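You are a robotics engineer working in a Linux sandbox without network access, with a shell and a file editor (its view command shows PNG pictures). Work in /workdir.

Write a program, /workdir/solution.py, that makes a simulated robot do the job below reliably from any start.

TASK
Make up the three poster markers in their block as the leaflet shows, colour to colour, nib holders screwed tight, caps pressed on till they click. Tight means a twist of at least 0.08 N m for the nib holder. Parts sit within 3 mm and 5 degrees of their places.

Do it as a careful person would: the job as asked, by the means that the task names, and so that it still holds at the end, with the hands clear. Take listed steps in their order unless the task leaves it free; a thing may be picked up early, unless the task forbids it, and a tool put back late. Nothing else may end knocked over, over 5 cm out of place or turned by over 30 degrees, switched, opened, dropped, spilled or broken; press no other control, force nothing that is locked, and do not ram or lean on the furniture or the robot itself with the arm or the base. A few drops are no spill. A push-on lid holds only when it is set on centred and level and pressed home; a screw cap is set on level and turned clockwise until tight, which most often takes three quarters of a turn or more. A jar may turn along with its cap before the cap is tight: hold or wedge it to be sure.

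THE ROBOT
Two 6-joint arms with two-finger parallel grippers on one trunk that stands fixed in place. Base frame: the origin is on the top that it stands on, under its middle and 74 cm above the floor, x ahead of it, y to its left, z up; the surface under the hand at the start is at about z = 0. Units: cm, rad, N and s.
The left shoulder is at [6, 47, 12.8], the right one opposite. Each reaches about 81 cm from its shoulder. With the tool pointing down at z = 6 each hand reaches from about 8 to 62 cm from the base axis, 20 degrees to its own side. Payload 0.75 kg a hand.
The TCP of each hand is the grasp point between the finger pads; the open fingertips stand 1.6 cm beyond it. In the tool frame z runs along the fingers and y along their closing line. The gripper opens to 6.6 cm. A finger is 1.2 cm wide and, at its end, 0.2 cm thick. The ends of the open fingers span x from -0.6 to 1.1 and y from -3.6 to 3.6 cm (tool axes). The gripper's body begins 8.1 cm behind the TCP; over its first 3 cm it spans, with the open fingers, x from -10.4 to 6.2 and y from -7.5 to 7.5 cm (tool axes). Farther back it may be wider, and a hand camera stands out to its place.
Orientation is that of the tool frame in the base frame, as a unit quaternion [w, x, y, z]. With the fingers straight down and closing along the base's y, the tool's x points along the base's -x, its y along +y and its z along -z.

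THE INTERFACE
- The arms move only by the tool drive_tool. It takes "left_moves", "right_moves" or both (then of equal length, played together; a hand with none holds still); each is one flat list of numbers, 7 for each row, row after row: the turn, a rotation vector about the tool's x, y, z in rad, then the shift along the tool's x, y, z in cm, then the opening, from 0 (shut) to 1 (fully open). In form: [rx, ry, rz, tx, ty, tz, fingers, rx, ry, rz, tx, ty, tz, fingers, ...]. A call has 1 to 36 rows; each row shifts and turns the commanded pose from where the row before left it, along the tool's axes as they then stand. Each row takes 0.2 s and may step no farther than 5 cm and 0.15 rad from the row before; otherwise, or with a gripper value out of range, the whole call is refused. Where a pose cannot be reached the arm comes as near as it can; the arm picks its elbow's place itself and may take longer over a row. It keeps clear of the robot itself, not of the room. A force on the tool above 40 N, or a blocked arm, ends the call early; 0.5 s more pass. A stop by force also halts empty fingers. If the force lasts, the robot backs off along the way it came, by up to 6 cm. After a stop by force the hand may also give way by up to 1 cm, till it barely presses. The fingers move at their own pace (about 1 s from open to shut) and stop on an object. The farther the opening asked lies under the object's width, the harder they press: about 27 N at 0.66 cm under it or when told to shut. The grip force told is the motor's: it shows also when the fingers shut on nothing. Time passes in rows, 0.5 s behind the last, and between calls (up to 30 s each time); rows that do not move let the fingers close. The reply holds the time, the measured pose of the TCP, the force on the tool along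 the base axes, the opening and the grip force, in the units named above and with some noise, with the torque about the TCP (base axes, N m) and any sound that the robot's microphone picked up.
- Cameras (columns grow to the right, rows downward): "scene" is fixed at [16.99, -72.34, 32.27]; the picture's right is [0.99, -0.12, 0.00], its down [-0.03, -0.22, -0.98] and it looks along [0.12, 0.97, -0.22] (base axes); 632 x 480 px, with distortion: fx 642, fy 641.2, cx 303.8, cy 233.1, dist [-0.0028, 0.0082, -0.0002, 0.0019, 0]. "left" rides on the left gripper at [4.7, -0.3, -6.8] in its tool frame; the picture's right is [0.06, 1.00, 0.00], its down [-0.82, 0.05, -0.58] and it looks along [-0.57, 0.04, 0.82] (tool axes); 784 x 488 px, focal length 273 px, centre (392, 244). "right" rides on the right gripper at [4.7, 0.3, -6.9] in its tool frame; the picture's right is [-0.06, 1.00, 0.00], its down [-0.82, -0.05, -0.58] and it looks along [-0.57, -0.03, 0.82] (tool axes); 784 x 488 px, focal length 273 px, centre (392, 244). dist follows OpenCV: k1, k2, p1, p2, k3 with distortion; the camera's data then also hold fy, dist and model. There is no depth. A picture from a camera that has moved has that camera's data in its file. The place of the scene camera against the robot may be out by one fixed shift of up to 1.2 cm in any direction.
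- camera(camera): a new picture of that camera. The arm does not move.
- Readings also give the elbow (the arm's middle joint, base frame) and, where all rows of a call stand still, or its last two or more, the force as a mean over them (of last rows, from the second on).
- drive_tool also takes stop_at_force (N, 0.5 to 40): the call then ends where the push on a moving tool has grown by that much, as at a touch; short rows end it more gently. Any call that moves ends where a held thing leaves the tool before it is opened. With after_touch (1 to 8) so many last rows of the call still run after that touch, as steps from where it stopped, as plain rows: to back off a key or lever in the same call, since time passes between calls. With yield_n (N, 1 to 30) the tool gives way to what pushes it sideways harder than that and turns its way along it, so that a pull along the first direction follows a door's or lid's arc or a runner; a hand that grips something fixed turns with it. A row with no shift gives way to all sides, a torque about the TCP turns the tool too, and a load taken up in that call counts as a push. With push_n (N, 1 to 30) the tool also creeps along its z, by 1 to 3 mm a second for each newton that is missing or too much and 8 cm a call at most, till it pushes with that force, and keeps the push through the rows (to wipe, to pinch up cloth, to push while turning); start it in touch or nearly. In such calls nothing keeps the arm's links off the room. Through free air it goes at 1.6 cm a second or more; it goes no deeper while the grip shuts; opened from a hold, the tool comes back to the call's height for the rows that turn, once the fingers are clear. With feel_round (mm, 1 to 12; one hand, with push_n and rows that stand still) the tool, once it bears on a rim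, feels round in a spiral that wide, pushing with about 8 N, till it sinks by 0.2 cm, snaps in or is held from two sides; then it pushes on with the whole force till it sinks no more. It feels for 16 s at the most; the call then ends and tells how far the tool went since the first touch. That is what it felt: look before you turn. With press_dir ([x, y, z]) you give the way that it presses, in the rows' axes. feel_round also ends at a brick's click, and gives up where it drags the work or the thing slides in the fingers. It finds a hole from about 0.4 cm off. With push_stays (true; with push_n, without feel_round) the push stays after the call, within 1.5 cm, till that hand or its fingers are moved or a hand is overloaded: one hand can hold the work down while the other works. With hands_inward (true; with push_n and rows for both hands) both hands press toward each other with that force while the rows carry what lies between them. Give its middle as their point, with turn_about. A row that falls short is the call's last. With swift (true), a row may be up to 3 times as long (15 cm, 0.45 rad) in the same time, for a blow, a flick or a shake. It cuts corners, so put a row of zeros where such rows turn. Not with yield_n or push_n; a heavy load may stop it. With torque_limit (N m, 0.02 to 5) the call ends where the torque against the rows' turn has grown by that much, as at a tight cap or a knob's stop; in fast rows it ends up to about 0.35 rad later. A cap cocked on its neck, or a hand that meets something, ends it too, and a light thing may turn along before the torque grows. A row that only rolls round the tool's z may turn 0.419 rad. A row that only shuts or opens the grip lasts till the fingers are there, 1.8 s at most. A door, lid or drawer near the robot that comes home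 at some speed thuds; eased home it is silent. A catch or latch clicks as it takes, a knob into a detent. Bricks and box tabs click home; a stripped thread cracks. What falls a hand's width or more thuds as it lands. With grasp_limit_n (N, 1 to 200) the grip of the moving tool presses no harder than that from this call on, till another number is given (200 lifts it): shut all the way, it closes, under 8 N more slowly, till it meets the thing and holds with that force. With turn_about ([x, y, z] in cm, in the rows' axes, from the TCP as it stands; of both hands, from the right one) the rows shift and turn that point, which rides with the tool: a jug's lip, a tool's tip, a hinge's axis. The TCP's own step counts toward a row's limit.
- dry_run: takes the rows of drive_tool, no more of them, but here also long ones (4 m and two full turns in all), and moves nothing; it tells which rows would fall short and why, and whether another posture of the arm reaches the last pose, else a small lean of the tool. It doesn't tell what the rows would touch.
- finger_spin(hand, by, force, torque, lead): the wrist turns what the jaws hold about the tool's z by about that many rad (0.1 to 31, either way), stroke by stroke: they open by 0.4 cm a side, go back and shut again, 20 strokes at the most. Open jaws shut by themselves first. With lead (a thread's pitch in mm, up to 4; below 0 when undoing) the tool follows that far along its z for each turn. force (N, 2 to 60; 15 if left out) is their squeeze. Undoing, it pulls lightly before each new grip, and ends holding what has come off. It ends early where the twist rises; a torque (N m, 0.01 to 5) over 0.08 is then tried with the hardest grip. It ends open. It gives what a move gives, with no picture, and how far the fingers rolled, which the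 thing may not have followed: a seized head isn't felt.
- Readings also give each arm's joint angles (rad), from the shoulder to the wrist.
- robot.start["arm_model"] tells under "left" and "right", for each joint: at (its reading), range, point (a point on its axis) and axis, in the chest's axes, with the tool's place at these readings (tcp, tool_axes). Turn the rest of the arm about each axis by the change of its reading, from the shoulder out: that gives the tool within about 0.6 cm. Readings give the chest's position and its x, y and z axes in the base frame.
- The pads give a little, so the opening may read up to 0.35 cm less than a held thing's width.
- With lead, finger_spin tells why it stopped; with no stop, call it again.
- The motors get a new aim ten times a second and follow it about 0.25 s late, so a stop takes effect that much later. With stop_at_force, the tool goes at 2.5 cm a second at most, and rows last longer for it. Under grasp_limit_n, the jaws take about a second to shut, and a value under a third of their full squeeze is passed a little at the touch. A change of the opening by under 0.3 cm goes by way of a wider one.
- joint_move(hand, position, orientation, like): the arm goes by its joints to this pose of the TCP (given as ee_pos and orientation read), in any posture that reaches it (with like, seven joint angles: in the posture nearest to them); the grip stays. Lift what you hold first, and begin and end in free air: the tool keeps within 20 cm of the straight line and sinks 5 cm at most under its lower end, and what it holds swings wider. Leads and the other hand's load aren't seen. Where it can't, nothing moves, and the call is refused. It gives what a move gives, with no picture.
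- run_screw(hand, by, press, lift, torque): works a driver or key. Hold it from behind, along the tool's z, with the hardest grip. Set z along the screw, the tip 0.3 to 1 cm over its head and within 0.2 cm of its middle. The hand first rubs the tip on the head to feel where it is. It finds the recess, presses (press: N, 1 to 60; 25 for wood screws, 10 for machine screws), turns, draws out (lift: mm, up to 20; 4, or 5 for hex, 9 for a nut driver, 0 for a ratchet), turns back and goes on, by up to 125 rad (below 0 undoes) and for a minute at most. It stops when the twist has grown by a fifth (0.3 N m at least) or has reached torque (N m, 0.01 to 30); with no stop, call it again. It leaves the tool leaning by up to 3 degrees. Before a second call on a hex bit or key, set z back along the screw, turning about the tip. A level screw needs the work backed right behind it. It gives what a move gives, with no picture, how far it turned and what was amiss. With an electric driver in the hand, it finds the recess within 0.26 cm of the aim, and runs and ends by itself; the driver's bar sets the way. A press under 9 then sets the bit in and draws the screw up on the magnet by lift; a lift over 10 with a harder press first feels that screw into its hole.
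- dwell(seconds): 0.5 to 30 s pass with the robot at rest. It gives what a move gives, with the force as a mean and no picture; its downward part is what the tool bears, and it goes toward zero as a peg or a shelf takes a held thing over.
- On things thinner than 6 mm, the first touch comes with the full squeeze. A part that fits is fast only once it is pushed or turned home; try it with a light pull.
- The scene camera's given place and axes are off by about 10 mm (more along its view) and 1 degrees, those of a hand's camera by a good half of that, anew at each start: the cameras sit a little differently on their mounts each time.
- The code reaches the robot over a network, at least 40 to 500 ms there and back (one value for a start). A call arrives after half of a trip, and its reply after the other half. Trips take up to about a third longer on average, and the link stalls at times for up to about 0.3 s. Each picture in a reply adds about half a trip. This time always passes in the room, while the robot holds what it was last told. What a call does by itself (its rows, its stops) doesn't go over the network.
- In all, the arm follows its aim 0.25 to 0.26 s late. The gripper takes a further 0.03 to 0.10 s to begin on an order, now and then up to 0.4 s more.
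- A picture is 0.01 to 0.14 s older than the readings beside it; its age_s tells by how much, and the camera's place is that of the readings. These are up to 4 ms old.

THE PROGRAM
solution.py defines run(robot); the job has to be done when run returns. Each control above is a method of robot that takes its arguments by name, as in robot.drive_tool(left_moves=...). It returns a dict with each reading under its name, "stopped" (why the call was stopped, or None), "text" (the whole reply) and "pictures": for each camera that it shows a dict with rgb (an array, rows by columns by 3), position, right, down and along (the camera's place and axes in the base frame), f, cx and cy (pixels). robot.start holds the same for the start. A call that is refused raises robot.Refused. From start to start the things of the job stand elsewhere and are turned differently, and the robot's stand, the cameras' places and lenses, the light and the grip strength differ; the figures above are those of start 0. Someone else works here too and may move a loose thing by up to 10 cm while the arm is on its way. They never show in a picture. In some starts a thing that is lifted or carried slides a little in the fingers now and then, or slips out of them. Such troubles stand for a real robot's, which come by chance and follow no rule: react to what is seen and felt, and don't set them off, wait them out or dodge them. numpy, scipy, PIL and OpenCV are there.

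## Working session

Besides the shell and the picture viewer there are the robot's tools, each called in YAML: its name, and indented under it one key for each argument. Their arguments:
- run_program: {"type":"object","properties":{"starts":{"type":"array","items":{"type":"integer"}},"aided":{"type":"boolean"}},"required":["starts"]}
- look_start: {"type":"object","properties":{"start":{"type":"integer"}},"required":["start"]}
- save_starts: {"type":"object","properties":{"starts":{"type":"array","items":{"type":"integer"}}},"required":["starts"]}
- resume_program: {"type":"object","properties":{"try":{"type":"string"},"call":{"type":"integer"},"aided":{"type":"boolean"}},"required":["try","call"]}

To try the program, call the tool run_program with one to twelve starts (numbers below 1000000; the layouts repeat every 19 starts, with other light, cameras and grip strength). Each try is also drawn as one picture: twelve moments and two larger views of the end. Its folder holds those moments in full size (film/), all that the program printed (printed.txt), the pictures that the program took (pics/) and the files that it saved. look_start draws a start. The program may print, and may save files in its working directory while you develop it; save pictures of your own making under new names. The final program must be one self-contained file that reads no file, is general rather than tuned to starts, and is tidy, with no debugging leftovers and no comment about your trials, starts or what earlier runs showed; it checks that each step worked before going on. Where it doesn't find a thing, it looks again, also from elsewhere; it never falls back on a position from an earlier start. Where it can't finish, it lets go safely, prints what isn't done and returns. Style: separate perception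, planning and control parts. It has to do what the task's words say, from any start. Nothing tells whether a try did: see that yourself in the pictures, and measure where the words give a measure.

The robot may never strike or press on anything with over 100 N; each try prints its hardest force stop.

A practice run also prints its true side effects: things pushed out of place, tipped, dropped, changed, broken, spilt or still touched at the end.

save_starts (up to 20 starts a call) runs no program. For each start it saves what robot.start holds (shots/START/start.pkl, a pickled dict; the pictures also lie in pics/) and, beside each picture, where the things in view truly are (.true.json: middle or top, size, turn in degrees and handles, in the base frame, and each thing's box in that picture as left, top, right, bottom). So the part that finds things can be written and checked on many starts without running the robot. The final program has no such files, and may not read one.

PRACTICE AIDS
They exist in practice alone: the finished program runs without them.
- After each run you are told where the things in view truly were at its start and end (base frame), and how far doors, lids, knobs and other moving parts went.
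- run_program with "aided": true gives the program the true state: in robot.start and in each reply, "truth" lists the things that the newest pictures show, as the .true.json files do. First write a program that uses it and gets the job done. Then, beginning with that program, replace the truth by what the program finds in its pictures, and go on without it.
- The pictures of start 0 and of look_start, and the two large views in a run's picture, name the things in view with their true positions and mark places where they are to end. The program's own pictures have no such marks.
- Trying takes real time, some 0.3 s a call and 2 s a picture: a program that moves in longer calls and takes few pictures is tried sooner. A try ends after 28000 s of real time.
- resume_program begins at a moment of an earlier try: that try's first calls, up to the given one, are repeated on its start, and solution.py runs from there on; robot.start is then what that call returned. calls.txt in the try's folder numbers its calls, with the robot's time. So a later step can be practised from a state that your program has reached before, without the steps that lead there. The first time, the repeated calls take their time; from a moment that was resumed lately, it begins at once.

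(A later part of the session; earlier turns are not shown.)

```bash
cd /workdir; sed -n 285,333p src/e_scene.py; sed -n 1,45p src/f_planning.py; cat src/g_arm.py
```

```text
                    ranked += sorted((o for o in options if o[1].upright == upright), key=lambda o: -o[0])[:2 - upright]
            for score, part in sorted(ranked, key=lambda o: -o[0])[:4]:
                if score > 0.15:
                    fit = fit_loose(view, part, around(part), (6, 4, 2), (1.2, 1.2, 0.03))
                    part.frame = fit.pose
                    score = fit.share * looks(part, blob) * ramp(fit.count, 5, 20)
                    if score > 0.2:
                        found.append((score, part, 1 / norm(part.middle - eye) ** 2))
    return found


def alike(a, b):
    return a.key == b.key and norm(a.middle - b.middle) < 1.8 and a.frame[:3, 2] @ b.frame[:3, 2] > 0.9


def find_parts(views, wanted, room, floors=(0.0,)):
    """The wanted parts that the views agree on, each with its score."""
    seen = [sightings(view, wanted, room, floors) for view in views]
    ranked = []
    for _, part, _ in (s for some in seen for s in some):
        groups = [[s for s in some if alike(s[1], part)] for some in seen]
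        scores, parts, exact = zip(*[max(group, key=lambda s: s[0]) for group in groups if group])
        weights = np.array(scores) ** 2 * exact
        best = parts[int(np.argmax(weights))]
        shift = np.average([p.middle for p in parts], 0, weights) - best.middle
        merged = best.at(shifted(best.frame, shift))
        merged.score = float(np.sum(np.array(scores) ** 2))
        ranked.append(merged)
    found = {}
    for part in sorted(ranked, key=lambda part: -part.score):
        if part.key not in found and all(Room(other.solids()).distances(part.middle[None]).min() > 0.3 for other in found.values()):
            found[part.key] = part
    return found


def holder_pose(parts, last=None):
    """The holder's pose from the cartridges that stand in it in a row; one alone is taken for its middle."""
    spots = np.array([part.middle[:2] for part in parts if part.in_holder])
    if len(spots) > 1:
        return level_pose(*spots.mean(0), heading(np.linalg.svd(spots - spots.mean(0))[2][0]))
    return pose(np.r_[spots[0], 0], last) if len(spots) else last


def white_balance(views, block):
    """Gains that make the top of the block grey, as one camera shows it."""
    points = apply(block, [[x, 2.6, BLOCK_SIZE[2]] for x in np.arange(-9, 9.1)])
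    whites = np.vstack([view.lookup(view.image, uv[shown & (view.lookup(view.layer("white"), uv) > 0.5)])
                        for view in views for uv, shown in [view.shows(points)]])
    return np.median(whites[:, 1:2] / whites, 0) if len(whites) > 10 else np.ones(3)


# ======================================================================
# Planning: free room, grips, routes and the way of a part to its place
# ======================================================================

HANGING = np.diag([-1.0, 1.0, -1.0])
APPROACH = 4.5
CAMERA_PLACE = (4.7, 0.0, -6.8)
SWEEP_STEP = 0.135
FIRST_VIEWS = ((24, 42, 28, -90, 0), (20, 38, 28, -90, 25), (33, 18, 26, -90, 0), (17, 16, 28, -90, 25), (27, 12, 27, 0, 30))
FURTHER_VIEWS = ((22, 30, 26, 0, 0), (34, 34, 26, 0, 15), (22, 8, 26, -45, 0), (30, 10, 26, -120, 10), (26, 26, 26, 90, 0))
TILTS = (0, 12, 24, 35, 45, 52, 60, 90, 120, 128, 135, 145)


def tool_pose(position, azimuth=0.0, tilt=0.0):
    """Fingers down, then swung by tilt so that they point along the azimuth."""
    return pose(position, rot(azimuth * Z) @ rot(-tilt * Y) @ HANGING)


def backed(tool, distance):
    return tool @ pose(-distance * Z)


def shell(low, high, spacing=1.7):
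    """Points on the faces of a box."""
    axes = [np.linspace(a, b, int(np.ceil((b - a) / spacing)) + 1) for a, b in zip(low, high)]
    points = np.stack(np.meshgrid(*axes), -1).reshape(-1, 3)
    return points[((points == low) | (points == high)).any(1)]


HAND_BOXES = (((-2.2, -7.5, -10.5), (2.2, 7.5, -7.6)), ((-3.6, -2.5, -14.0), (3.0, 2.5, -9.0)),
              ((2.0, -1.1, -9.7), (6.2, 1.1, -7.7)), ((-10.4, -2.4, -14.0), (-5.5, 2.4, -9.6)),
              ((-11.5, -2.4, -12.8), (-10.4, 2.4, -11.4)))
HAND_BODY = np.vstack([balls(shell(*box), 0.7) for box in HAND_BOXES] + [balls(np.outer([-15, -17.5, -20], Z), 4.3)])
FINGER_SECTIONS = ((1.6, -0.4, 1.0, 0.2), (0.8, -0.6, 1.1, 0.55), (-0.4, -0.9, 1.3, 1.1), (-1.7, -1.3, 1.6, 1.65),
                   (-3.0, -1.8, 2.0, 2.2), (-4.2, -2.2, 2.6, 2.5), (-5.5, -2.6, 2.9, 2.6), (-6.7, -2.3, 2.5, 2.6))
FINGER = np.array([[x, y, z] for z, low, high, thick in FINGER_SECTIONS
                   for x in np.linspace(low, high, 3 if z > -2 else 5) for y in (0.1 * (1.6 - z), thick)])


def hand_balls(*openings):
    finger = np.vstack([FINGER + opening / 2 * Y for opening in openings])
    return np.vstack([HAND_BODY, balls(finger, 0.3), balls(finger * [1, -1, 1], 0.3)])



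# ======================================================================
# Control: one arm
# ======================================================================

JOINT_PLAY = np.array([0.17, 1.0, 0.42, 0.18, 0.3, 0.22]) * DEG
ROW_SHIFT, ROW_TURN, MAX_ROWS = 4.9, 0.147, 36


def read_pose(reply, side):
    w, x, y, z = reply[side + "_orientation"]
    return pose(reply[side + "_ee_pos"], Rotation.from_quat([x, y, z, w]).as_matrix())


def camera_pose(picture):
    u, _, v = np.linalg.svd(np.stack([picture["right"], picture["down"], picture["along"]], 1))
    return pose(picture["position"], u @ v)


class Arm:
    """Drives one arm in true coordinates.

    The joints read off by fixed offsets and lag their aim by some play. The offsets come from
    the calibration; the play, and the aim that the robot holds, are learnt from every move.
    """

    def __init__(self, robot, side):
        start = robot.start
        self.robot, self.side = robot, side
        self.chain = Chain(start["arm_model"][side], np.array(start["chest position"]))
        self.offsets, self.play, self.clicked = np.zeros(6), JOINT_PLAY.copy(), False
        self.read(start)
        self.aim = self.reading.copy()
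        self.opening = float(np.clip(self.width / FULL_OPENING, 0, 1))
        self.given_mount = inv(read_pose(start, side)) @ camera_pose(start["pictures"][side])
        self.mount, self.balance, self.table_tint = self.given_mount, np.ones(3), np.zeros(2)
        self.held, self.grasp, self.hold = None, None, None

    def read(self, reply):
        """Merges the joint readings with the finer reading of the tool's pose."""
        q = np.array(reply[self.side + "_joint angles"])[self.chain.used]
        tool, jac = self.chain.jacobian(q)
        read = read_pose(reply, self.side)
        weights = 1 / np.array([0.02, 0.02, 0.02, 0.0008, 0.0008, 0.0008])
        jac = weights[:, None] * jac
        error = weights * np.r_[read[:3, 3] - tool[:3, 3], rotvec(read @ inv(tool))]
        self.reading = q + np.linalg.solve(jac.T @ jac + np.eye(6) / 0.0006 ** 2, jac.T @ error)
        self.width = reply[self.side + "_gripper_width"]
        self.force, self.torque = np.array(reply[self.side + "_wrist_force"]), np.array(reply[self.side + "_wrist_torque"])
        self.clicked |= any(sound in str(reply.get("heard")) for sound in ("snap", "click"))
        self.reply = reply

    @property
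    def q(self):
        return self.reading + self.offsets

    @property
    def tool(self):
        return self.chain.forward(self.q)

    def send(self, aims, **options):
        """Plays a list of joint aims, a row each, split up where a row would be too long."""
        rows, steps, last = [], [self.aim], self.chain.forward(self.aim)
        for aim in aims:
            step, first = untwist(inv(last) @ self.chain.forward(aim)), steps[-1]
            count = int(1.05 * max(norm(step[:3]) / ROW_SHIFT, norm(step[3:]) / ROW_TURN / (3 if options.get("swift") else 1))) + 1
            for k in range(1, count + 1):
                steps.append(first + (aim - first) * k / count)
                here = self.chain.forward(steps[-1])
                step, last = untwist(inv(last) @ here), here
                rows.append([float(v) for v in (*step[3:], *step[:3], self.opening)])
        for k in range(0, len(rows), MAX_ROWS):
            chunk = [v for row in rows[k:k + MAX_ROWS] for v in row]
            self.read(self.robot.drive_tool(**{self.side + "_moves": chunk}, **options))
            self.aim = steps[min(k + MAX_ROWS, len(rows))]
            if self.reply["stopped"]:
                self.aim = self.reading.copy()
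                return False
        return True

    def follow(self, path, rest=True, learn=True, **options):
        """Takes the joints along a path of true angles, leading each by its play."""
        path = [q - self.offsets for q in path]
        aims, before, way = [], self.reading, np.zeros(6)
        run = np.zeros(6)
        for q in path:
            step = q - before
            now = np.where(np.abs(step) > 0.01 * DEG, np.sign(step), way)
            run = np.where(now == way, run, 0) + np.abs(step)
            aims.append(q + now * self.play)
            before, way = q, now
        done = self.send(aims + ([aims[-1], aims[-1], path[-1]] if rest else []), **options)
        if done and learn:
            short = path[-1] - self.reading
            moved = run > 0.25 * DEG
            self.aim = self.aim - np.where(moved, 0.5, 0.3) * np.clip(short, -2 * DEG, 2 * DEG)
            self.play = np.clip(self.play + 0.15 * moved * way * short, 0.4 * JOINT_PLAY, 1.8 * JOINT_PLAY)
        return done

    def line(self, goal, step=3.0, turn=0.1, start=None):
        """Joint angles along the straight way to a pose, or None if the arm cannot follow it."""
        q = self.q if start is None else start
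        here, path = self.chain.forward(q), []
        gap = untwist(inv(here) @ goal)
        count = int(max(norm(gap[:3]) / step, norm(gap[3:]) / turn)) + 1
        for k in range(1, count + 1):
            q = self.chain.inverse(between(here, goal, k / count), q)
            if q is None or self.chain.margin(q - self.offsets) < 0.02:
                return None
            path.append(q)
        return path

    def grip(self, width, rows=1, **options):
        self.opening = float(np.clip(width / FULL_OPENING, 0, 1))
        return self.send([self.aim] * rows, **options)

    def push(self, force, rows=4, **options):
        """Presses straight down with a force."""
        down = [float(v) for v in self.tool[:3, :3].T @ -Z]
        self.send([self.aim] * rows, push_n=force, press_dir=down, **options)
        self.aim = self.reading.copy()

    def shoot(self):
        return Shot(self, self.robot.camera(camera=self.side)["pictures"][self.side])


class Shot:
    """A picture with the readings that go with it, so that it can be placed anew after calibrating."""

    def __init__(self, arm, picture):
        self.arm, self.picture, self.reading, self.width = arm, picture, arm.reading.copy(), arm.width
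        self.load = [apply(arm.grasp, hull) for hull in arm.held.shape.hulls()] if arm.held else []
        self.block = None

    def view(self):
        arm = self.arm
        tool = arm.chain.forward(self.reading + arm.offsets)
        view = View(self.picture, tool @ arm.mount, arm.balance, arm.table_tint)
        view.fingers = view.cover(finger_hulls(self.width), tool)
        view.hidden = view.fingers | view.cover(self.load, tool)
        return view


def calibrate(arms, shots, block):
    """Sets the joint offsets of both arms so that all shots agree on the block; returns its pose.

    A shot that shows the block holds its pose in the camera's frame and the covariance of that.
    """
    spread = np.r_[np.tile(np.array([1.5, 0.4, 0.5, 2.5, 2.0, 4.0]) * DEG, 2), 30, 30, 1]
    slack = np.diag([0.08, 0.08, 0.06, 0.003, 0.003, 0.002]) ** 2
    shots = [shot for shot in shots if shot.block]
    whiten = [np.linalg.inv(np.linalg.cholesky(4 * shot.block[1] + slack)) for shot in shots]

    def misfits(x):
        place = inv(block @ level_pose(*x[12:]))
        tools = [shot.arm.chain.forward(shot.reading + x[6 * arms.index(shot.arm):][:6]) for shot in shots]
        return np.array([w @ untwist(place @ tool @ shot.arm.mount @ shot.block[0]) for shot, tool, w in zip(shots, tools, whiten)])

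    x, trust = np.r_[arms[0].offsets, arms[1].offsets, 0, 0, 0], 1.0
    for _ in range(2):
        x, _ = gauss_newton(lambda y: np.r_[y / spread, (trust * misfits(y)).ravel()], x, 3)
        trust = 1 / np.sqrt(1 + np.sum(misfits(x) ** 2, 1, keepdims=True) / 25)
    arms[0].offsets, arms[1].offsets = x[:6], x[6:12]
    return block @ level_pose(*x[12:])
```

```bash
cd /workdir; cat src/h_hands.py
```

```text
# ======================================================================
# Control: moving, looking, picking up and putting down
# ======================================================================

class Setback(Exception):
    """A step did not work out; the job makes things safe, looks again and tries anew."""


class Hands:
    """Both arms in the scene, and the skills that all steps share."""

    def __init__(self, robot):
        self.robot = robot
        self.arms = [Arm(robot, side) for side in ("left", "right")]
        self.chains = [arm.chain for arm in self.arms]
        self.scene = Scene(robot_solids(self.chains))
        self.busy = self.arms[0]
        self.turns = dict.fromkeys(COLOURS, 0.0)

    def other(self, arm):
        return self.arms[1 - self.arms.index(arm)]

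    def room_for(self, arm, *without):
        other = self.other(arm)
        return self.scene.room(arm.held, other.held, *without).plus(arm_solids(other.chain, other.q))

    def hand(self, arm):
        """Balls that fill the hand and what it holds."""
        if arm.held:
            return np.vstack([hand_balls(arm.width), part_balls(arm.held.shape, arm.grasp)])
        return hand_balls(max(arm.width, arm.opening * FULL_OPENING))

    def look(self, arm):
        return arm.shoot().view()

    def drive(self, arm, path, **options):
        done = arm.follow(path, **options)
        self.check_hold(arm)
        if not done:
            raise Setback(f"the {arm.side} arm was stopped")

    def check_hold(self, arm):
        part = arm.held
        if part and arm.width < part.shape.radius:
            arm.held = None
            self.scene.forget(part)
            raise Setback(f"the {part} slipped out of the fingers")

    def way(self, arm, goal):
        """Joint angles that lead round everything to a pose or to a posture, or None."""
        q = posture(arm.chain, goal) if goal.ndim == 2 else goal
        if q is None:
            return None
        room, hand, home = self.room_for(arm), self.hand(arm), home_posture(arm.chain)
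        legs = [route(arm.chain, arm.q, q, room, hand)]
        if not all(legs):
            legs = [route(arm.chain, arm.q, home, room, hand), route(arm.chain, home, q, room, hand)]
        if not all(legs):
            return None
        path = [arm.q]
        for waypoint in sum(legs, []):
            path += joint_steps(arm.chain, path[-1], waypoint, 4.0 if arm.held else 5.0)[0]
        return path[1:]

    def travel(self, arm, goal):
        path = self.way(arm, goal)
        if path is None:
            raise Setback(f"the {arm.side} arm has no free way")
        self.drive(arm, path)

    def slide(self, arm, goal, within=None, step=3.0, **options):
        """Moves the tool straight to a pose, and again till it is within so many cm of it."""
        for _ in range(3 if within else 1):
            path = arm.line(goal, step)
            if path is None:
                raise Setback(f"the {arm.side} arm does not reach")
            self.drive(arm, path, **options)
            if within and norm(arm.tool[:3, 3] - goal[:3, 3]) < within:
                break

    def park(self, arm):
        home = home_posture(arm.chain)
        if np.abs(arm.q - home).max() > 0.15:
            self.travel(arm, home)

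    def approach(self, stance):
        """Brings the open fingers before a stance, with the other arm out of the way."""
        arm = self.busy = stance.grip.arm
        self.park(self.other(arm))
        arm.opening = stance.opening / FULL_OPENING
        self.travel(arm, backed(stance.tool, APPROACH))
        return arm

    def get_clear(self, arm):
        """Lets go of all that the hand does not carry, and draws it back and up."""
        def go(*goals):
            paths = [path for path in map(arm.line, goals) if path and room.arm_clearance(arm.chain, path[-1], hand) > least]
            if paths:
                self.drive(arm, paths[0])

        room, hand = self.room_for(arm), self.hand(arm)
        least = min(room.arm_clearance(arm.chain, arm.q, hand) - 0.3, 0.5)
        if not arm.held:
            arm.grip(max(arm.width, 3.6), grasp_limit_n=200)
        if not arm.held and arm.tool[2, 3] < 20:
            go(backed(arm.tool, APPROACH))
        if arm.tool[2, 3] < 26:
            go(*[shifted(arm.tool, lift * Z) for lift in (10, 6, 3)])

    def tour(self, arm, further):
        """Shots of the table from several places."""
        self.park(self.other(arm))
        arm.opening, shots = float(not arm.held), []
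        for tool in survey_poses(arm.chain, further):
            path = self.way(arm, tool)
            if path:
                self.drive(arm, path)
                shots.append(arm.shoot())
        return shots

    def survey(self):
        """Calibrates cameras and arms, and finds the block, the parts and what is in the way."""
        scene, shots = self.scene, [Shot(arm, self.robot.start["pictures"][arm.side]) for arm in self.arms]
        scene.clutter = [solid(pose((25, 0, 6)), (25, 38, 7))]
        for arm in self.arms:
            arm.grip(FULL_OPENING / 2)
        narrow = [arm.shoot() for arm in self.arms]
        for further in (False, True):
            for arm, extra in zip(self.arms, narrow):
                shots += self.tour(arm, further)
                pictures = [(shot.picture, shot.width) for shot in [s for s in shots if s.arm is arm][1:4] + [extra]]
                arm.mount = fit_mount(pictures, arm.given_mount, fit_mount(pictures[:1], arm.given_mount)[0])[0]
            if self.place_block(shots):
                views, scene.clutter, scene.parts = [shot.view() for shot in shots], [], {}
                scene.clutter = find_clutter(views, scene.room())
                scene.parts = find_parts(views, ALL_PARTS, scene.room())
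                if not scene.missing() and min(part.score for part in scene.parts.values()) > SURE:
                    break
        if scene.block is None:
            raise Setback("the block was not found")
        scene.holder = holder_pose(scene.parts.values())

    def place_block(self, shots):
        scene, fits = self.scene, []
        for shot in shots:
            view = shot.view()
            fit = find_block(view, view.hidden)
            if fit:
                shot.block = inv(view.camera) @ fit.pose, np.linalg.inv(fit.info)
                fits.append((fit, read_tags(view, fit.pose, view.hidden)))
        fits.sort(key=lambda f: -f[0].sigma[:3].max())
        colours = {slot: colour for _, tags in fits for slot, colour in tags.items()}
        if len(set(colours.values())) < 3:
            return False
        scene.slots = {colour: slot for slot, colour in colours.items()}
        scene.block = calibrate(self.arms, shots, levelled(fits[-1][0].pose))
        for arm in self.arms:
            arm.balance = arm.balance * white_balance([shot.view() for shot in shots if shot.arm is arm], scene.block)
            arm.table_tint = table_tint([shot.view() for shot in shots if shot.arm is arm])
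        return True

    def search(self):
        """Looks over the table till the block and all parts are found again, or there is no other view."""
        scene, shots, found = self.scene, [], False
        for further in (False, True):
            for arm in (self.busy, self.other(self.busy)):
                shots += self.tour(arm, further)
                views = [shot.view() for shot in shots]
                found = scene.seek_block(views)
                if found:
                    scene.seek_parts(views, [arm.held for arm in self.arms])
                    if not scene.missing():
                        return
        if not found:
            raise Setback("the block was not found")

    def pick(self, part, stance, rise):
        """Grips a part as planned, after a last look at it, and lifts it."""
        arm, grip = self.approach(stance), stance.grip
        frame = self.sight_loose(arm, part) @ inv(part.frame) @ stance.part
        if part.kind != "barrel" and part.upright:
            frame = pose(frame[:3, 3], rot(align(stance.part[:3, 2], frame[:3, 2])) @ stance.part[:3, :3])
        tool, part.frame, arm.hold = frame @ grip.tool, frame, grip
        self.slide(arm, backed(tool, 2.2))
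        self.slide(arm, tool, within=0.18)
        grasp = inv(arm.tool) @ frame
        self.close_on(arm, part)
        arm.held, arm.grasp = part, shifted(grasp, -apply(grasp, grip.height * Z)[1] * Y)
        self.slide(arm, shifted(arm.tool, rise * Z), step=1.5)

    def close_on(self, arm, part, **options):
        arm.grip(0, **options)
        if abs(arm.width + 0.15 - 2 * part.shape.radius) > 0.3:
            self.scene.forget(part)
            raise Setback(f"the fingers did not close on the {part}")

    def sight_loose(self, arm, part):
        """The exact pose of a part that should be before the fingers."""
        view, room = self.look(arm), self.scene.room(part)
        fit = fit_loose(view, part, room, (24, 16, 10, 6, 4, 2))
        if fit.share * paint(view, part.at(fit.pose), room)[0] < (0.15 if part.kind == "cartridge" else 0.4):
            self.scene.forget(part)
            raise Setback(f"the {part} is not where it was")
        return fit.pose

    def sight_held(self, arm, view):
        """Renews the held part's pose in the fingers."""
        fit = fit_held(view, arm.held, arm.tool, arm.grasp)
        if fit.share > 0.3:
            arm.grasp = inv(arm.tool) @ fit.pose

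    def release(self, arm, opening):
        """Eases off, opens the fingers and draws them back from the part."""
        part = arm.held
        part.frame, arm.held = arm.tool @ arm.grasp, None
        arm.send([arm.reading.copy()])
        arm.grip(opening)
        self.slide(arm, shifted(backed(arm.tool, APPROACH), 0.3 * Z))

    def put_down(self, arm, stance):
        part = arm.held
        self.travel(arm, shifted(stance.part @ inv(arm.grasp), 2.5 * Z))
        self.sight_held(arm, self.look(arm))
        tool = stance.part @ inv(arm.grasp)
        self.slide(arm, shifted(tool, 0.8 * Z))
        self.slide(arm, shifted(tool, -0.25 * Z), step=0.4, learn=False)
        self.release(arm, stance.opening)
        part.frame = pose(part.frame[:3, 3] * [1, 1, 0] + stance.part[2, 3] * Z, stance.part)
        part.frame = settled(self.sight_loose(arm, part), part.frame)


class Fitting:
    """Guides a held part by sight onto the axis of its marker and down into its place."""

    def __init__(self, hands, stance):
        self.hands, self.scene, self.stance, self.arm = hands, hands.scene, stance, stance.grip.arm
        self.part, self.rule = self.arm.held, RULES[stance.grip.kind]
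        self.axis = self.scene.axis(self.part.colour)
        self.turn = inv(self.axis) @ stance.part

    @property
    def foot(self):
        return apply(inv(self.axis), (self.arm.tool @ self.arm.grasp)[:3, 3])

    def over(self, height, bias=0.0):
        """The tool's pose that has the foot at this height on the axis, the part as upright as the arm can."""
        arm, planned = self.arm, self.stance.tool
        foot = shifted(self.axis @ pose(height * Z, self.turn), bias * np.cross(planned[:3, 1], Z))
        for share in (1.0, 0.6, 0.3, 0.0):
            tool = pose(foot[:3, 3], between(planned, foot @ inv(arm.grasp), share)) @ pose(-arm.grasp[:3, 3])
            if posture(arm.chain, tool) is not None:
                break
        return tool

    def watch(self, first=False):
        """Renews the part's pose in the fingers and that of the axis; tells whether the axis was seen."""
        scene, colour, view = self.scene, self.part.colour, self.hands.look(self.arm)
        self.hands.sight_held(self.arm, view)
        block = scene.sight_block(view, scene.block) if first or self.part.kind == "barrel" else None
        if block:
            scene.move_block(block.pose)
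            self.axis = block.pose @ inv(scene.block) @ scene.axis(colour)
        if self.part.kind == "barrel":
            return bool(block)
        marker = fit_marker(view, scene, colour, levelled(self.axis), 0.5 if first else 0.15, self.part)
        seen = marker.share > 0.35 and marker.count > 22
        self.axis = marker.pose if seen else self.axis
        return seen

    def come_near(self):
        hands, arm, mouth = self.hands, self.arm, self.rule.mouth
        rim = np.array([[x, y, mouth - depth] for depth in (0, 2) for x, y in ((1, 0), (0, 1), (-1, 0), (0, -1))])
        tool, marker = self.over(mouth + 1.4), self.scene.marker(self.part.colour)
        q = lookout(arm.chain, hands.room_for(arm, *marker), tool, hands.hand(arm),
                    lambda at: part_solids(self.part.shape, at @ arm.grasp), apply(self.axis, rim))
        hands.travel(arm, tool if q is None else q)
        if not self.watch(first=True):
            raise Setback(f"the place for the {self.part} is not where it was")

    def enter(self):
        hands, arm, mouth = self.hands, self.arm, self.rule.mouth
        for bias in (0, 0, -0.15, 0.15, -0.3, 0.3):
            hands.slide(arm, self.over(mouth + 1.2))
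            self.watch()
            hands.slide(arm, self.over(mouth + 0.35, bias), within=0.08)
            hands.slide(arm, self.over(mouth - 0.7, bias), step=0.3, learn=False)
            if self.part.kind == "barrel" and self.foot[2] > mouth - 0.4:
                arm.push(6, feel_round=4)
                hands.check_hold(arm)
                self.axis = self.axis @ pose(self.foot * [1, 1, 0])
            if self.foot[2] < mouth - 0.4:
                return
            hands.slide(arm, shifted(arm.tool, 0.7 * Z))
        raise Setback(f"the {self.part} does not go in")

    def lower(self):
        hands, arm, end = self.hands, self.arm, self.stance.part[2, 3]
        if self.part.kind == "nib holder":
            end = NECK_TOP
            hands.slide(arm, self.over(end + 0.55), within=0.08)
        hands.slide(arm, self.over(end - 0.25), step=float(np.clip((self.foot[2] - end) / 5, 0.3, 1)), learn=False)
        if self.foot[2] > max(self.rule.mouth - 1.5, end + 0.6):
            raise Setback(f"the {self.part} is stuck")


SCREW_GRIP, TIGHT_TWIST = 20.0, 0.16
FEWEST_TURNS, FREE_TURNS, MOST_TURNS = 2.3, 2.75, 4.2
STEPS_PER_TURN = 2 * np.pi / SWEEP_STEP


class Screwing:
    """Turns a nib holder stroke by stroke along a clockwise path of the fingers round it.

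    Fingers that slip on a tight nib holder would roll it out of the grip. So the strokes are quick only
    while the thread runs free; then they go in small steps, and the twist is read after each.
    """

    def __init__(self, hands, stance, nib, path):
        if len(path) < 6:
            raise Setback(f"there is no room to turn the {nib}")
        self.hands, self.arm, self.opening, self.nib, self.path = hands, stance.grip.arm, stance.opening, nib, np.array(path)
        self.first, self.last = self.index, len(path) - 1
        self.pace = 2.8 if self.arm.tool[2, 2] < -0.99 else 0.95
        self.idle_twists = [0.05]

    @property
    def index(self):
        return nearest(self.path, self.arm.q)

    def onward(self, steps, pace):
        """Joint angles that lead so many steps along the path from where the arm is, pace steps apart at most."""
        places = self.index + np.linspace(0, steps, int(abs(steps) / pace) + 2)
        angles = np.stack([np.interp(places, np.arange(self.last + 1), joint) for joint in self.path.T], 1)
        return list(self.arm.q + angles[1:] - angles[0])

    def wind(self, end):
        """Turns the open fingers to a place on the path, and centres them."""
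        arm, goal = self.arm, self.arm.chain.forward(self.path[end])
        if end != self.index:
            self.hands.drive(arm, self.onward(end - self.index, self.pace), learn=False, swift=True)
        if norm(arm.tool[:2, 3] - goal[:2, 3]) > 0.15 or abs(arm.tool[2, 3] - goal[2, 3]) > 0.35:
            self.hands.slide(arm, goal, within=0.18)

    def stroke(self, turns, turning):
        """Grips, has turning(steps) turn by so much at the most, and lets go; tells whether the twist ended it."""
        steps = int(np.sign(turns) * min(np.ceil(abs(turns) * STEPS_PER_TURN), self.last))
        start = int(np.clip(self.index, -min(steps, 0), self.last - max(steps, 0)))
        self.wind(start)
        self.hands.close_on(self.arm, self.nib, grasp_limit_n=SCREW_GRIP)
        stiff = turning(steps)
        self.hands.turns[self.nib.colour] += (self.index - start) / STEPS_PER_TURN
        self.arm.grip(self.opening, grasp_limit_n=200)
        if stiff is None:
            raise Setback(f"the fingers lost the {self.nib}")
        return stiff

    def quickly(self, steps):
        arm, path = self.arm, self.onward(steps, self.pace)
        if not arm.follow(path + path[-1:] * 2, rest=False, learn=False, swift=True, torque_limit=TIGHT_TWIST / 2):
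            return "torque" in arm.reply["stopped"] or None
        self.idle_twists.append(arm.torque[2])
        return False

    def gently(self, steps):
        arm = self.arm
        for q in self.onward(steps, 0.75):
            twists, limit = [], np.median(self.idle_twists[:9]) + TIGHT_TWIST
            while len(twists) < 3 and (not twists or np.mean(twists) > limit):
                if not arm.follow([q] * 3, rest=False, learn=False) or arm.width < 1.6 * self.nib.shape.radius:
                    return None
                twists.append(arm.torque[2])
            if np.mean(twists) > limit:
                return True
            self.idle_twists.append(twists[0])
        return False

    def tighten(self):
        """Tells whether the nib holder has become tight."""
        turns, colour = self.hands.turns, self.nib.colour
        while turns[colour] < MOST_TURNS:
            free = FREE_TURNS - turns[colour]
            if (free < 0.05 or self.stroke(free, self.quickly)) and self.stroke(0.45 if free < 0.05 else 0.12, self.gently):
                return True
        return False

    def loosen(self):
        """Turns back a little, so that a nib holder that sits askew can drop onto its thread."""
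        self.stroke(-0.5, self.quickly)
```

```bash
cd /workdir; cat src/i_job.py exp/harness.py; cat exp/h1.py; cat exp/off.py; cat lg.sh
```

```text
# ======================================================================
# Control: the job, step by step as in the leaflet
# ======================================================================

MOST_SETBACKS, MOST_REPEATS = 16, 5


class Job(Hands):
    def __init__(self, robot):
        super().__init__(robot)
        self.grips = {kind: grips_for(self.arms, kind) for kind in SHAPES}
        self.failed = {key: [] for key in ALL_PARTS}

    def carry_out(self):
        """Goes through the steps; after a setback it gets clear, looks again and goes on."""
        setbacks = []
        while len(setbacks) < MOST_SETBACKS and max(map(setbacks.count, setbacks), default=0) < MOST_REPEATS:
            try:
                if setbacks:
                    self.get_clear(self.busy)
                if self.scene.block is None:
                    self.survey()
                elif setbacks:
                    self.search()
                for kind in SHAPES:
                    self.do_step(kind)
                break
            except (Setback, self.robot.Refused) as setback:
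                print(f"Setback: {setback}.")
                setbacks.append(str(setback))
        self.finish()

    def finish(self):
        """Puts down what is still held, takes the hands clear and tells how far the job got."""
        for arm in (self.busy, self.other(self.busy)):
            for step in (self.lay_aside, self.get_clear, self.park) if self.undone() else (self.park,):
                try:
                    step(arm)
                except (Setback, self.robot.Refused) as setback:
                    print(f"Setback: {setback}.")
        print("Not done: " + ", ".join(self.undone()) + "." if self.undone() else "All three markers are made up.")

    def undone(self):
        parts = self.scene.parts
        return [f"{colour} {kind}" for kind, colour in ALL_PARTS if (kind, colour) not in parts or not parts[kind, colour].fast]

    def lay_aside(self, arm):
        if arm.held:
            rests = stopovers(arm.held.kind, self.scene.room(arm.held), self.chains)
            stance = cheapest(rest.stance(arm.hold) for rest, _ in rests)
            if stance is None:
                raise Setback(f"there is no room to put the {arm.held} down")
            self.put_down(arm, stance)

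    def do_step(self, kind):
        """Puts the three parts of one kind in their places and makes each fast."""
        scene = self.scene
        while True:
            parts = [part for part in scene.parts.values() if part.kind == kind and not part.fast]
            placed = [part for part in parts if part.placed]
            if placed:
                self.fasten(placed[0])
            elif parts:
                self.bring(parts)
            else:
                lost = [Part(kind, colour, None) for colour in COLOURS if (kind, colour) not in scene.parts]
                if not lost:
                    return
                scene.place(lost[0], RULES[kind].foot)
                self.visit(lost[0])

    def plan(self, part):
        """The cost of taking a part to its place, and the grips for it, by way of the table if need be."""
        scene, rule, arm, failed = self.scene, RULES[part.kind], self.busy, self.failed[part.key]
        room = scene.room(part)
        start = (InHand(arm.hold, arm.tool @ arm.grasp) if arm.held is part
                 else Rest(part.kind, part.frame, room, self.rise(part), failed=failed))
        goal = Rest(part.kind, scene.axis(part.colour) @ pose(rule.foot * Z), scene.room(part, *scene.marker(part.colour)),
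                    rule.mouth - rule.foot + 1.4, True, failed)
        return plan_moves(start, goal, self.grips[part.kind], lambda: stopovers(part.kind, room, self.chains))

    def rise(self, part):
        return HOLDER_SIZE[2] + 0.7 if part.in_holder else 2.5

    def choose(self, parts):
        """The part to take next, with its plan: the one in hand, else the first easy one for the farther sockets."""
        shoulder = self.chains[int(np.mean([part.middle[1] for part in parts]) < 0)].shoulder
        parts = sorted(parts, key=lambda part: -norm(self.scene.axis(part.colour)[:3, 3] - shoulder))
        plans = []
        for part in [self.busy.held] if self.busy.held else parts:
            plans.append((*self.plan(part), part))
            if plans[-1][0] < (3.0 if part.kind == "cartridge" else np.inf):
                break
        _, moves, part = min(plans, key=lambda plan: plan[0])
        return part, moves

    def bring(self, parts):
        """Takes one of the parts to its place."""
        part, moves = self.choose(parts)
        while not part.placed:
            if moves is None:
                raise Setback(f"no grip takes the {part} to its place")
            pick, put = moves[0]
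            arm = put.grip.arm
            self.failed[part.key].append(put.grip)
            if not arm.held:
                self.pick(part, pick, self.rise(part))
            if len(moves) > 1:
                self.put_down(arm, put)
                self.failed[part.key].pop()
                moves = self.plan(part)[1]
            else:
                self.set_in(put)

    def set_in(self, stance):
        fitting = Fitting(self, stance)
        arm, part = fitting.arm, fitting.part
        fitting.come_near()
        arm.clicked, self.turns[part.colour] = False, 0.0
        fitting.enter()
        fitting.lower()
        part.fast = part.kind == "cap" and arm.clicked
        self.release(arm, stance.opening)
        self.scene.place(part, fitting.rule.home if part.fast else fitting.rule.foot)
        self.confirm(arm, part)

    def confirm(self, arm, part):
        """Makes sure that a part before the fingers is in its place; returns its marker's axis as seen."""
        scene, view = self.scene, self.look(arm)
        fit = fit_marker(view, scene, part.colour, scene.axis(part.colour))
        seen = part.at(fit.pose @ pose(part.frame[2, 3] * Z))
        if fit.share < 0.3 or fit.count < 20 or paint(view, seen, scene.room(part))[0] < 0.3:
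            scene.forget(part)
            raise Setback(f"the {part} is not in its place")
        return fit.pose

    def visit(self, part):
        """Brings open fingers before a placed part; returns their stance and the marker's axis as seen."""
        rest = Rest(part.kind, part.frame, self.scene.room(*self.scene.marker(part.colour)), 0.0, True)
        stance = cheapest(map(rest.stance, self.grips[part.kind]))
        if stance is None:
            self.scene.forget(part)
            raise Setback(f"the place of the {part} is out of reach")
        return stance, self.confirm(self.approach(stance), part)

    def fasten(self, part):
        if part.kind == "nib holder":
            self.screw(part)
        elif part.kind == "cap":
            self.press(part)
        part.fast = True
        self.scene.place(part, RULES[part.kind].home)

    def screw(self, nib):
        """Turns a nib holder tight, with the fingers as upright as they can be."""
        stance, axis = self.visit(nib)
        arm, frame = stance.grip.arm, pose(apply(axis, nib.frame[2, 3] * Z), stance.part)
        entry = frame @ stance.grip.tool
        upright = next((frame @ grip.tool for grip in self.grips[nib.kind] if grip.arm is arm and not grip.flipped
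                        and posture(arm.chain, frame @ grip.tool) is not None), entry)
        self.slide(arm, backed(entry, 2.2))
        for tool in (entry, upright) if stance.grip.tilt else (entry,):
            self.slide(arm, tool, within=0.15)
        room = self.room_for(arm, *self.scene.marker(nib.colour))
        screwing = Screwing(self, stance, nib, sweep(arm.chain, arm.line(upright)[-1], frame[:3, 3], room, self.hand(arm)))
        tight = screwing.tighten()
        if tight and self.turns[nib.colour] < FEWEST_TURNS:
            screwing.loosen()
            tight = screwing.tighten()
        if stance.grip.tilt:
            screwing.wind(screwing.first)
            self.slide(arm, entry)
        self.slide(arm, backed(arm.tool, APPROACH))
        if not tight:
            nib.placed = False
            raise Setback(f"the thread of the {nib} does not take")
        self.scene.place(nib, RULES[nib.kind].home)
        self.confirm(arm, nib)

    def press(self, cap):
        """Presses on a cap's top with the shut fingers till it clicks."""
        stance, axis = self.visit(cap)
        arm, tip = stance.grip.arm, np.array([0.9 if stance.grip.tilt else 0.4, 0, 1.6])
        home = pose(apply(axis, (RULES[cap.kind].home + cap.shape.height) * Z), stance.tool) @ pose(-tip)
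        arm.grip(0)
        arm.clicked = False
        self.slide(arm, shifted(home, 0.9 * Z), within=0.12)
        self.slide(arm, home, step=0.3, learn=False)
        for force in (16, 25):
            if not arm.clicked:
                arm.push(force, rows=8)
        proud = arm.tool[2, 3] - home[2, 3]
        self.slide(arm, shifted(arm.tool, 1.5 * Z), step=0.5, learn=False)
        if not arm.clicked and abs(proud) > 0.2:
            raise Setback(f"the {cap} did not click")


def run(robot):
    Job(robot).carry_out()


import pickle, time, os, copy, traceback, builtins
np.set_printoptions(precision=2, suppress=True, linewidth=220)
CFG=eval(open('/workdir/cfg.txt').read())
class Recorder:
    def __init__(self,robot,base=0):
        self.robot=robot; self.start=robot.start; self.Refused=robot.Refused; self.log=[]; self.base=base; self.t=0; self.truth=None
    @property
    def n(self): return self.base+len(self.log)
    def __getattr__(self,name):
        def call(**kw):
            r=getattr(self.robot,name)(**kw)
            s=dict(r); s['pictures']={k:{a:b for a,b in p.items() if a!='rgb'} for k,p in r.get('pictures',{}).items()}
            self.log.append((name,kw,s)); self.t=r.get('time_s',self.t)
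            if name=='camera': self.truth=r.get('truth')
            else:
                b=brief(r)
                if b: say('   <<',{k:v for k,v in kw.items() if 'moves' not in k and k!='press_dir'},b)
            return r
        return call
def brief(r): return ' | '.join(l for l in r['text'].split('\n') if l.strip() and not l.startswith(('left_','right_','chest','truth','time_s','left joints','right joints','stops so far')))[:300]
TXT=open('log.txt','w'); REC=None; VIEWS=[]
T0=time.time()
def say(*a): builtins.print('[%d %.0fs %.0f]'%(REC.n,REC.t,time.time()-T0),*a,file=TXT,flush=True)
def print(*a): say('PRINT',*a); builtins.print(*a)
def draw(v,items,name,s=1.5):
    im=cv2.resize(np.clip(v.image[:,:,::-1]*1.25,0,255).astype(np.uint8),None,fx=s,fy=s,interpolation=cv2.INTER_CUBIC)
    for P in items:
        for p in v.project(P):
            q=(p+.5)*s-.5
            if np.abs(q).max()<1e4: cv2.circle(im,(int(round(q[0])),int(round(q[1]))),1,(0,255,255),-1)
    cv2.imwrite(name+'.jpg',im)
def near(p,r=2.5):
    return ' '.join('%s%s t%s'%(t['name'][-6:],t['centre'],t.get('tilt')) for t in REC.truth or [] if 'centre' in t and norm(np.array(t['centre'][:2])-p[:2])<r)
def logged(name):
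    f=globals()[name]
    def g(view,*a,**k):
        r=f(view,*a,**k)
        if hasattr(view,'tag'):
            if r is None: say(' ',name,'None'); draw(view,view.drawn,'f%03d'%view.tag)
            else:
                say(' ',name,r.x[:3],(r.x[3:]/DEG).round(1),'share %.2f n %d'%(r.share,r.count),*(['at',apply(r.pose,6*Z),near(r.pose[:3,3])] if name=='fit_marker' else []))
                view.drawn+=[apply(r.pose,m.points) for m in r.matches[:1]]; draw(view,view.drawn,'f%03d'%view.tag)
        return r
    globals()[name]=g
for _n in ('fit_loose','fit_held','fit_marker','fit_block'): logged(_n)
_paint=paint
def paint(view,part,room):
    r=_paint(view,part,room)
    if hasattr(view,'tag'): say('  paint',part,'%.2f %.2f'%r)
    return r
_look,_slide=Hands.look,Hands.slide
def look(self,arm):
    v=_look(self,arm); v.tag=REC.n; v.drawn=[]; v.truth=REC.truth
    VIEWS.append(dict(n=REC.n,side=arm.side,camera=v.camera,tool=arm.tool,width=arm.width,balance=arm.balance,tint=arm.table_tint,held=arm.held and arm.held.key,grasp=arm.grasp,block=self.scene.block,slots=self.scene.slots,holder=self.scene.holder,parts={k:(p.frame,p.placed) for k,p in self.scene.parts.items()},tools=[a.tool for a in self.arms]))
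    return v
def slide(self,arm,goal,*a,**k):
    try: _slide(self,arm,goal,*a,**k)
    finally: say('  slide',arm.side[0],goal[:3,3],'err',arm.tool[:3,3]-goal[:3,3],(rotvec(arm.tool@inv(goal))/DEG).round(1),'F',arm.force,'w',arm.width,'q2 %.2f'%arm.q[2])
Hands.look,Hands.slide=look,slide
_plan=Job.plan
def plan(self,part):
    t=time.process_time(); cost,moves=_plan(self,part)
    say('PLAN',part,part.middle,' > '.join('%s%d%s/%.1f'%(a.grip.arm.side[0],a.grip.tilt,'f'*a.grip.flipped,a.grip.height)+('' if b.part[2,2]>.5 else '_') for a,b in moves or []),'cost %.1f'%cost,'%.0fs'%(time.process_time()-t)); return cost,moves
Job.plan=plan
def traced(cls,name,before=None,after=None):
    f=getattr(cls,name)
    def g(self,*a,**k):
        if before: before(self,*a)
        r=f(self,*a,**k)
        if after: after(self,r,*a)
        return r
    setattr(cls,name,g)
traced(Job,'bring',lambda s,p: snapshot(s))
traced(Job,'get_clear',lambda s,a: snapshot(s))
traced(Job,'screw',lambda s,p: (snapshot(s),say('SCREW',p)),lambda s,r,p: say('SCREWED',p,'%.2f'%s.turns[p.colour]))
traced(Job,'press',lambda s,p: (snapshot(s),say('PRESS',p)))
traced(Job,'search',lambda s: say('SEARCH',s.scene.missing()),lambda s,r: say('SEARCHED',s.scene.missing(),[(str(p),p.middle.round(1).tolist(),p.upright,round(p.score,1)) for p in s.scene.parts.values() if not p.placed]))
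traced(Screwing,'stroke',None,lambda s,r,t,p: say('  stroke',r,p.__name__,s.index,len(s.path),'%.2f'%s.hands.turns[s.nib.colour],s.arm.tool[:3,3],'T',np.array(s.idle_twists[-12:])))
traced(Fitting,'enter',lambda s: say('ENTER',s.part),lambda s,r: say('ENTERED',s.part,s.foot))
traced(Fitting,'lower',None,lambda s,r: say('LOWERED',s.part,s.foot))
traced(Arm,'push',None,lambda s,r,f: say('  push',f,s.tool[:3,3],s.force))
traced(Arm,'grip',None,lambda s,r,w,*a: w==0 and say('  shut',s.width,s.reply[s.side+'_grasp_force']))
def gid(job,g): return g and (g.kind,job.grips[g.kind].index(g))
def snapshot(job,**extra):
    def arm(a): return {k:v for k,v in a.__dict__.items() if k not in('robot','chain','held','hold')}|dict(held=a.held and a.held.key,hold=gid(job,a.hold))
    S=job.scene
    d=dict(start={k:v for k,v in job.robot.start.items()},arms=[arm(a) for a in job.arms],scene={k:v for k,v in S.__dict__.items() if k!='parts'},
           parts={k:{a:b for a,b in p.__dict__.items() if a!='shape'} for k,p in S.parts.items()},extra=extra,turns=job.turns,busy=job.arms.index(job.busy),
           failed={k:[gid(job,g) for g in v] for k,v in job.failed.items()})
    if REC.base==0 and not os.path.exists('start.pkl'): pickle.dump(d['start'],open('start.pkl','wb'))
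    d['start']={k:({c:{a:(b[:2,:2] if a=='rgb' else b) for a,b in p.items()} for c,p in v.items()} if k=='pictures' else v) for k,v in d['start'].items()}
    pickle.dump(d,open('state_%d.pkl'%REC.n,'wb')); say('SNAP')
def restore(job,d):
    job.scene.__dict__.update(d['scene']); job.extra=d['extra']; job.turns.update(d.get('turns',{})); job.busy=job.arms[d.get('busy',0)]
    for k,p in d['parts'].items(): job.scene.parts[k]=Part(*k,p['frame']); job.scene.parts[k].__dict__.update(p)
    for a,s in zip(job.arms,d['arms']): a.__dict__.update(s); a.held=a.held and job.scene.parts[a.held]; a.hold=a.hold and job.grips[a.hold[0]][a.hold[1]]
    for k,v in d.get('failed',{}).items(): job.failed[k]=[job.grips[a][b] for a,b in v]
def begin(robot):
    global REC
    if not CFG.get('resume'):
        REC=Recorder(robot); return Job(REC)
    run,n=CFG['resume']; d=pickle.load(open('/workdir/runs/%s/state_%d.pkl'%(run,n),'rb'))
    REC=Recorder(robot,n); REC.start=d['start']; job=Job(REC); restore(job,d)
    return job
class Stop(Exception): pass
def limit(s,a):
    s.nset=getattr(s,'nset',0)+1
    if s.nset>CFG.get('setbacks',99): raise Stop()
traced(Job,'get_clear',None,lambda s,r,a: limit(s,a))
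def experiment(job):
    if CFG.get('recover'): job.get_clear(job.busy); job.search()
    job.carry_out()
def run(robot):
    job=begin(robot)
    try: experiment(job)
    except Exception: say(traceback.format_exc()[-900:]); builtins.print('EXC')
    finally: pickle.dump(dict(start=REC.start,log=REC.log,views=VIEWS,base=REC.base),open('rec.pkl','wb'))
# held-part fits against truth: errors in the tool's level frame (fwd, side, up), relative to the block's true place
from exp.off import *
np.set_printoptions(precision=2)
NAME={'barrel':'barrel','cartridge':'cartridge','nib holder':'nib','cap':'cap'}
def cases(runs,kinds):
  for run in runs:
    anchor=None
    for V in views_of(run):
        if not V['held']: anchor=None; continue
        if anchor is None: anchor=V['grasp']
        if V['held'][0] in kinds: yield run,V,anchor
if __name__=='__main__':
  kinds=sys.argv[1].split(','); E=[]
  for run,V,anchor in cases(sys.argv[2:],[k for k in SHAPES if NAME[k] in kinds]):
    v,S,held=setup(V); tool=V['tool']; c=held.colour
    h=fit_held(v,held,tool,anchor); m=apply(h.pose,held.shape.height/2*Z); t=true_near(V,NAME[held.kind],m,1.8)
    s='%s %d %s x %s %s share %.2f n %d'%(run[:3]+run[9:],V['n'],held,h.x[:3],(h.x[3:]/DEG).round(1),h.share,h.count)
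    if t:
        s+=' tilt %.1f/%d'%(angle(h.pose[:3,2],Z)/DEG,t['tilt'])
        side=tool[:3,1]*[1,1,0]; R=np.array([np.cross(unit(side),Z),unit(side),Z])
        if norm((S.axis(c)-h.pose)[:2,3])<8:
            if held.kind=='barrel':
                f=S.sight_block(v,S.block); b=true_near(V,'block',S.block[:3,3]+1.7*Z); est=f and apply(f.pose,1.7*Z)
                if f and b:
                    k=S.slots[c]*SOCKET_PITCH; est=apply(f.pose,[k,0,1.7]); b=dict(centre=np.array(b['centre'])+k*np.array([np.cos(b['yaw']*DEG),np.sin(b['yaw']*DEG),0]))
            else:
                f=fit_marker(v,S,c,S.axis(c),.5,held); b=true_near(V,'barrel',apply(f.pose,5.9*Z)); est=apply(f.pose,11*Z)-5.1*Z
                f=f if f.count>20 else None
            if f and b:
                e=R@((m-t['centre'])-(est-b['centre'])); s+=' rel %s n %d off %.1f'%(e,f.count,norm((S.axis(c)-h.pose)[:2,3])); E.append(e)
    print(s); draw(v,[h],'/tmp/h%s_%d.jpg'%(run[9:],V['n']))
  print('mean',np.mean(E,0),'std',np.std(E,0),len(E))
# offline loading of snapshots and views
from dev import *
import dev
class Fake:
    Refused=Exception
def load(run,n):
    d=pickle.load(open('/workdir/runs/%s/state_%d.pkl'%(run,n),'rb'))
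    R=Fake(); R.start=d['start']; job=Job(R); job.scene.__dict__.update(d['scene']); job.busy=job.arms[d.get('busy',0)]
    for k,p in d['parts'].items(): job.scene.parts[k]=Part(*k,p['frame']); job.scene.parts[k].__dict__.update(p)
    for a,s in zip(job.arms,d['arms']): a.__dict__.update(s); a.held=a.held and job.scene.parts[a.held]; a.hold=a.hold and job.grips[a.hold[0]][a.hold[1]]
    return job
def views_of(run):
    D=pickle.load(open('/workdir/runs/%s/rec.pkl'%run,'rb')); fs=sorted((f for f in glob.glob('/workdir/runs/%s/pics/*.png'%run) if '/000_' not in f),key=lambda f:int(f.split('/')[-1].split('_')[0]))
    cams=[i+D['base']+1 for i,e in enumerate(D['log']) if e[0]=='camera']; fs=fs[-len(cams):]
    for V in D['views']:
        V['file']=fs[cams.index(V['n'])]; V['truth']=D['log'][V['n']-D['base']-1][2].get('truth')
    return D['views']
def setup(V):
    v=View(loadpic(V['file']),V['camera'],V['balance'],V['tint']); v.hidden=v.fingers=v.cover(finger_hulls(V['width']),V['tool'])
    S=Scene([solid(pose((0,0,-50)),(1,1,1))]); S.block=V['block']; S.slots=V['slots']; S.holder=V['holder']
    for k,(f,pl) in V['parts'].items(): S.parts[k]=Part(*k,f); S.parts[k].placed=pl
    held=V['held'] and S.parts[V['held']]
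    if held: v.hidden=v.fingers|v.cover(held.shape.hulls(),V['tool']@V['grasp'])
    return v,S,held
def true_near(V,name,p,r=2.5):
    c=[t for t in V['truth'] or [] if name in t['name'] and 'centre' in t and norm(np.array(t['centre'])-p)<r]
    return min(c,key=lambda t:norm(np.array(t['centre'])-p)) if c else None
def draw(v,fits,name,s=1.5):
    im=cv2.resize(np.clip(v.image[:,:,::-1]*1.25,0,255).astype(np.uint8),None,fx=s,fy=s,interpolation=cv2.INTER_CUBIC)
    for f in fits:
        for p in v.project(apply(f.pose,f.matches[0].points)):
            q=(p+.5)*s-.5
            if np.abs(q).max()<1e4: cv2.circle(im,(int(round(q[0])),int(round(q[1]))),1,(0,255,255),-1)
    cv2.imwrite(name,im)
#!/bin/bash
# lg.sh run [regex to keep] [width]
sed 's/  */ /g; s/\[ /[/g; s/ \]/]/g' /workdir/runs/$1/log.txt | grep -E "${2:-.}" | grep -v -E "${4:-NOTHING}" | cut -c1-${3:-170}
```

```bash
cd /workdir; ls runs | tail -20; ./py exp/h1.py barrel 035_start61 035_start62 035_start65 035_start67 2>&1 | cut -c1-170
```

```text
019_start60
020_start60
021_start60
022_start60
023_start60
024_start60
025_start60
026_start60
027_start60
028_start60
029_start60
030_start60
031_start60
032_start60
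033_start60
034_start60
035_start61
035_start62
035_start65
035_start67
03561 36 green barrel x [-0.01  0.01 -0.03] [-0.4  0.2  0. ] share 0.60 n 51 tilt 0.4/0
03561 53 green barrel x [ 0.16 -0.   -0.06] [-0.3 -1.5 -0.5] share 0.68 n 41 tilt 2.0/2 rel [0.07 0.02 0.05] n 149 off 2.6
03561 55 green barrel x [ 0.19 -0.   -0.08] [-0.2 -1.6 -0.2] share 0.68 n 40 tilt 0.3/1 rel [-0.01  0.08 -0.03] n 149 off 0.4
03562 36 green barrel x [-0.03 -0.01  0.14] [-0.3  0.5 -0.3] share 0.59 n 39 tilt 1.7/1 rel [ 0.18  0.04 -0.05] n 130 off 1.5
03562 38 green barrel x [-0.02 -0.    0.13] [-1.1  0.9 -0.8] share 0.58 n 38 tilt 1.8/1 rel [0.21 0.02 0.01] n 114 off 0.2
03562 58 blue barrel x [ 0.07  0.01 -0.  ] [-0.6 -0.5 -1.2] share 0.70 n 46 tilt 0.9/1 rel [ 0.21 -0.    0.05] n 103 off 1.7
03562 60 blue barrel x [ 0.07  0.   -0.01] [-0.  -0.3 -0.6] share 0.67 n 45 tilt 1.2/0 rel [0.15 0.09 0.02] n 83 off 0.2
03562 79 red barrel x [-0.03  0.    0.06] [-0.2  1.1 -0.4] share 0.68 n 45 tilt 2.1/2 rel [0.23 0.1  0.01] n 57 off 1.2
03562 81 red barrel x [-0.01  0.01  0.05] [-0.5  0.9 -0.7] share 0.73 n 48 tilt 0.5/2 rel [0.24 0.01 0.04] n 42 off 0.1
03565 37 green barrel x [-0.07  0.    0.16] [-0.4  2.1 -0.2] share 0.66 n 44 tilt 2.2/4 rel [ 0.01  0.1  -0.07] n 89 off 2.9
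03565 39 green barrel x [-0.08  0.    0.16] [-0.8  2.2 -0.6] share 0.68 n 46 tilt 1.0/1 rel [-0.02  0.12 -0.06] n 100 off 0.1
03565 56 blue barrel x [0.03 0.   0.04] [ 0.3 -0.1  0.1] share 0.76 n 51 tilt 0.1/0 rel [-0.    0.08 -0.09] n 60 off 1.5
03565 58 blue barrel x [0.16 0.   0.09] [-0.5 -0.5 -0.2] share 0.72 n 49 tilt 0.9/1 rel [-0.    0.07 -0.02] n 54 off 0.1
03565 74 red barrel x [0.09 0.01 0.15] [-0.   0.8 -0.3] share 0.51 n 34 tilt 1.2/1
03565 87 red barrel x [0.18 0.   0.25] [0.2 0.4 0.1] share 0.64 n 43 tilt 0.3/0
03565 101 red barrel x [0.27 0.   0.31] [0.4 0.  0.2] share 0.78 n 52 tilt 0.3/1
03565 118 red barrel x [ 0.07  0.   -0.01] [-0.  -0.9  0.2] share 0.80 n 39 tilt 1.4/2 rel [0.09 0.09 0.03] n 69 off 3.0
03565 120 red barrel x [ 0.07 -0.01 -0.  ] [ 0.3 -0.9  1. ] share 0.80 n 39 tilt 0.4/0 rel [0.08 0.01 0.03] n 68 off 0.2
03567 37 red barrel x [-0.04 -0.01  0.02] [0.1 1.2 0.3] share 0.73 n 49 tilt 1.9/1 rel [ 0.31  0.05 -0.  ] n 93 off 1.3
03567 39 red barrel x [-0.   -0.01  0.01] [-2.1  1.2 -1.3] share 0.71 n 47 tilt 1.7/3 rel [0.31 0.08 0.02] n 88 off 0.0
03567 57 blue barrel x [ 0.14 -0.   -0.01] [-2.2 -2.4 -1.5] share 0.77 n 51 tilt 1.9/2 rel [0.2  0.16 0.02] n 58 off 1.6
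03567 59 blue barrel x [ 0.14 -0.01 -0.04] [-0.9 -2.1 -0.6] share 0.71 n 47 tilt 1.1/1 rel [0.16 0.08 0.01] n 65 off 0.0
03567 75 green barrel x [-0.01 -0.01  0.06] [-0.2  0.9 -0. ] share 0.64 n 42 tilt 1.3/1
03567 89 green barrel x [-0.04 -0.    0.18] [0.2 2.6 0.2] share 0.73 n 49 tilt 1.7/1
03567 102 green barrel x [ 0.05 -0.01  0.16] [-0.1  1.2  0.1] share 0.65 n 42 tilt 1.4/3
03567 118 green barrel x [-0.16  0.02  0.24] [-0.3  2.1 -0.5] share 0.54 n 44 tilt 1.6/1 rel [ 0.35  0.07 -0.18] n 55 off 1.6
03567 120 green barrel x [-0.29 -0.03  0.38] [-0.3  4.3  0.3] share 0.61 n 50 tilt 1.9/3
mean [ 0.14  0.07 -0.01] std [0.12 0.04 0.06] 19
```

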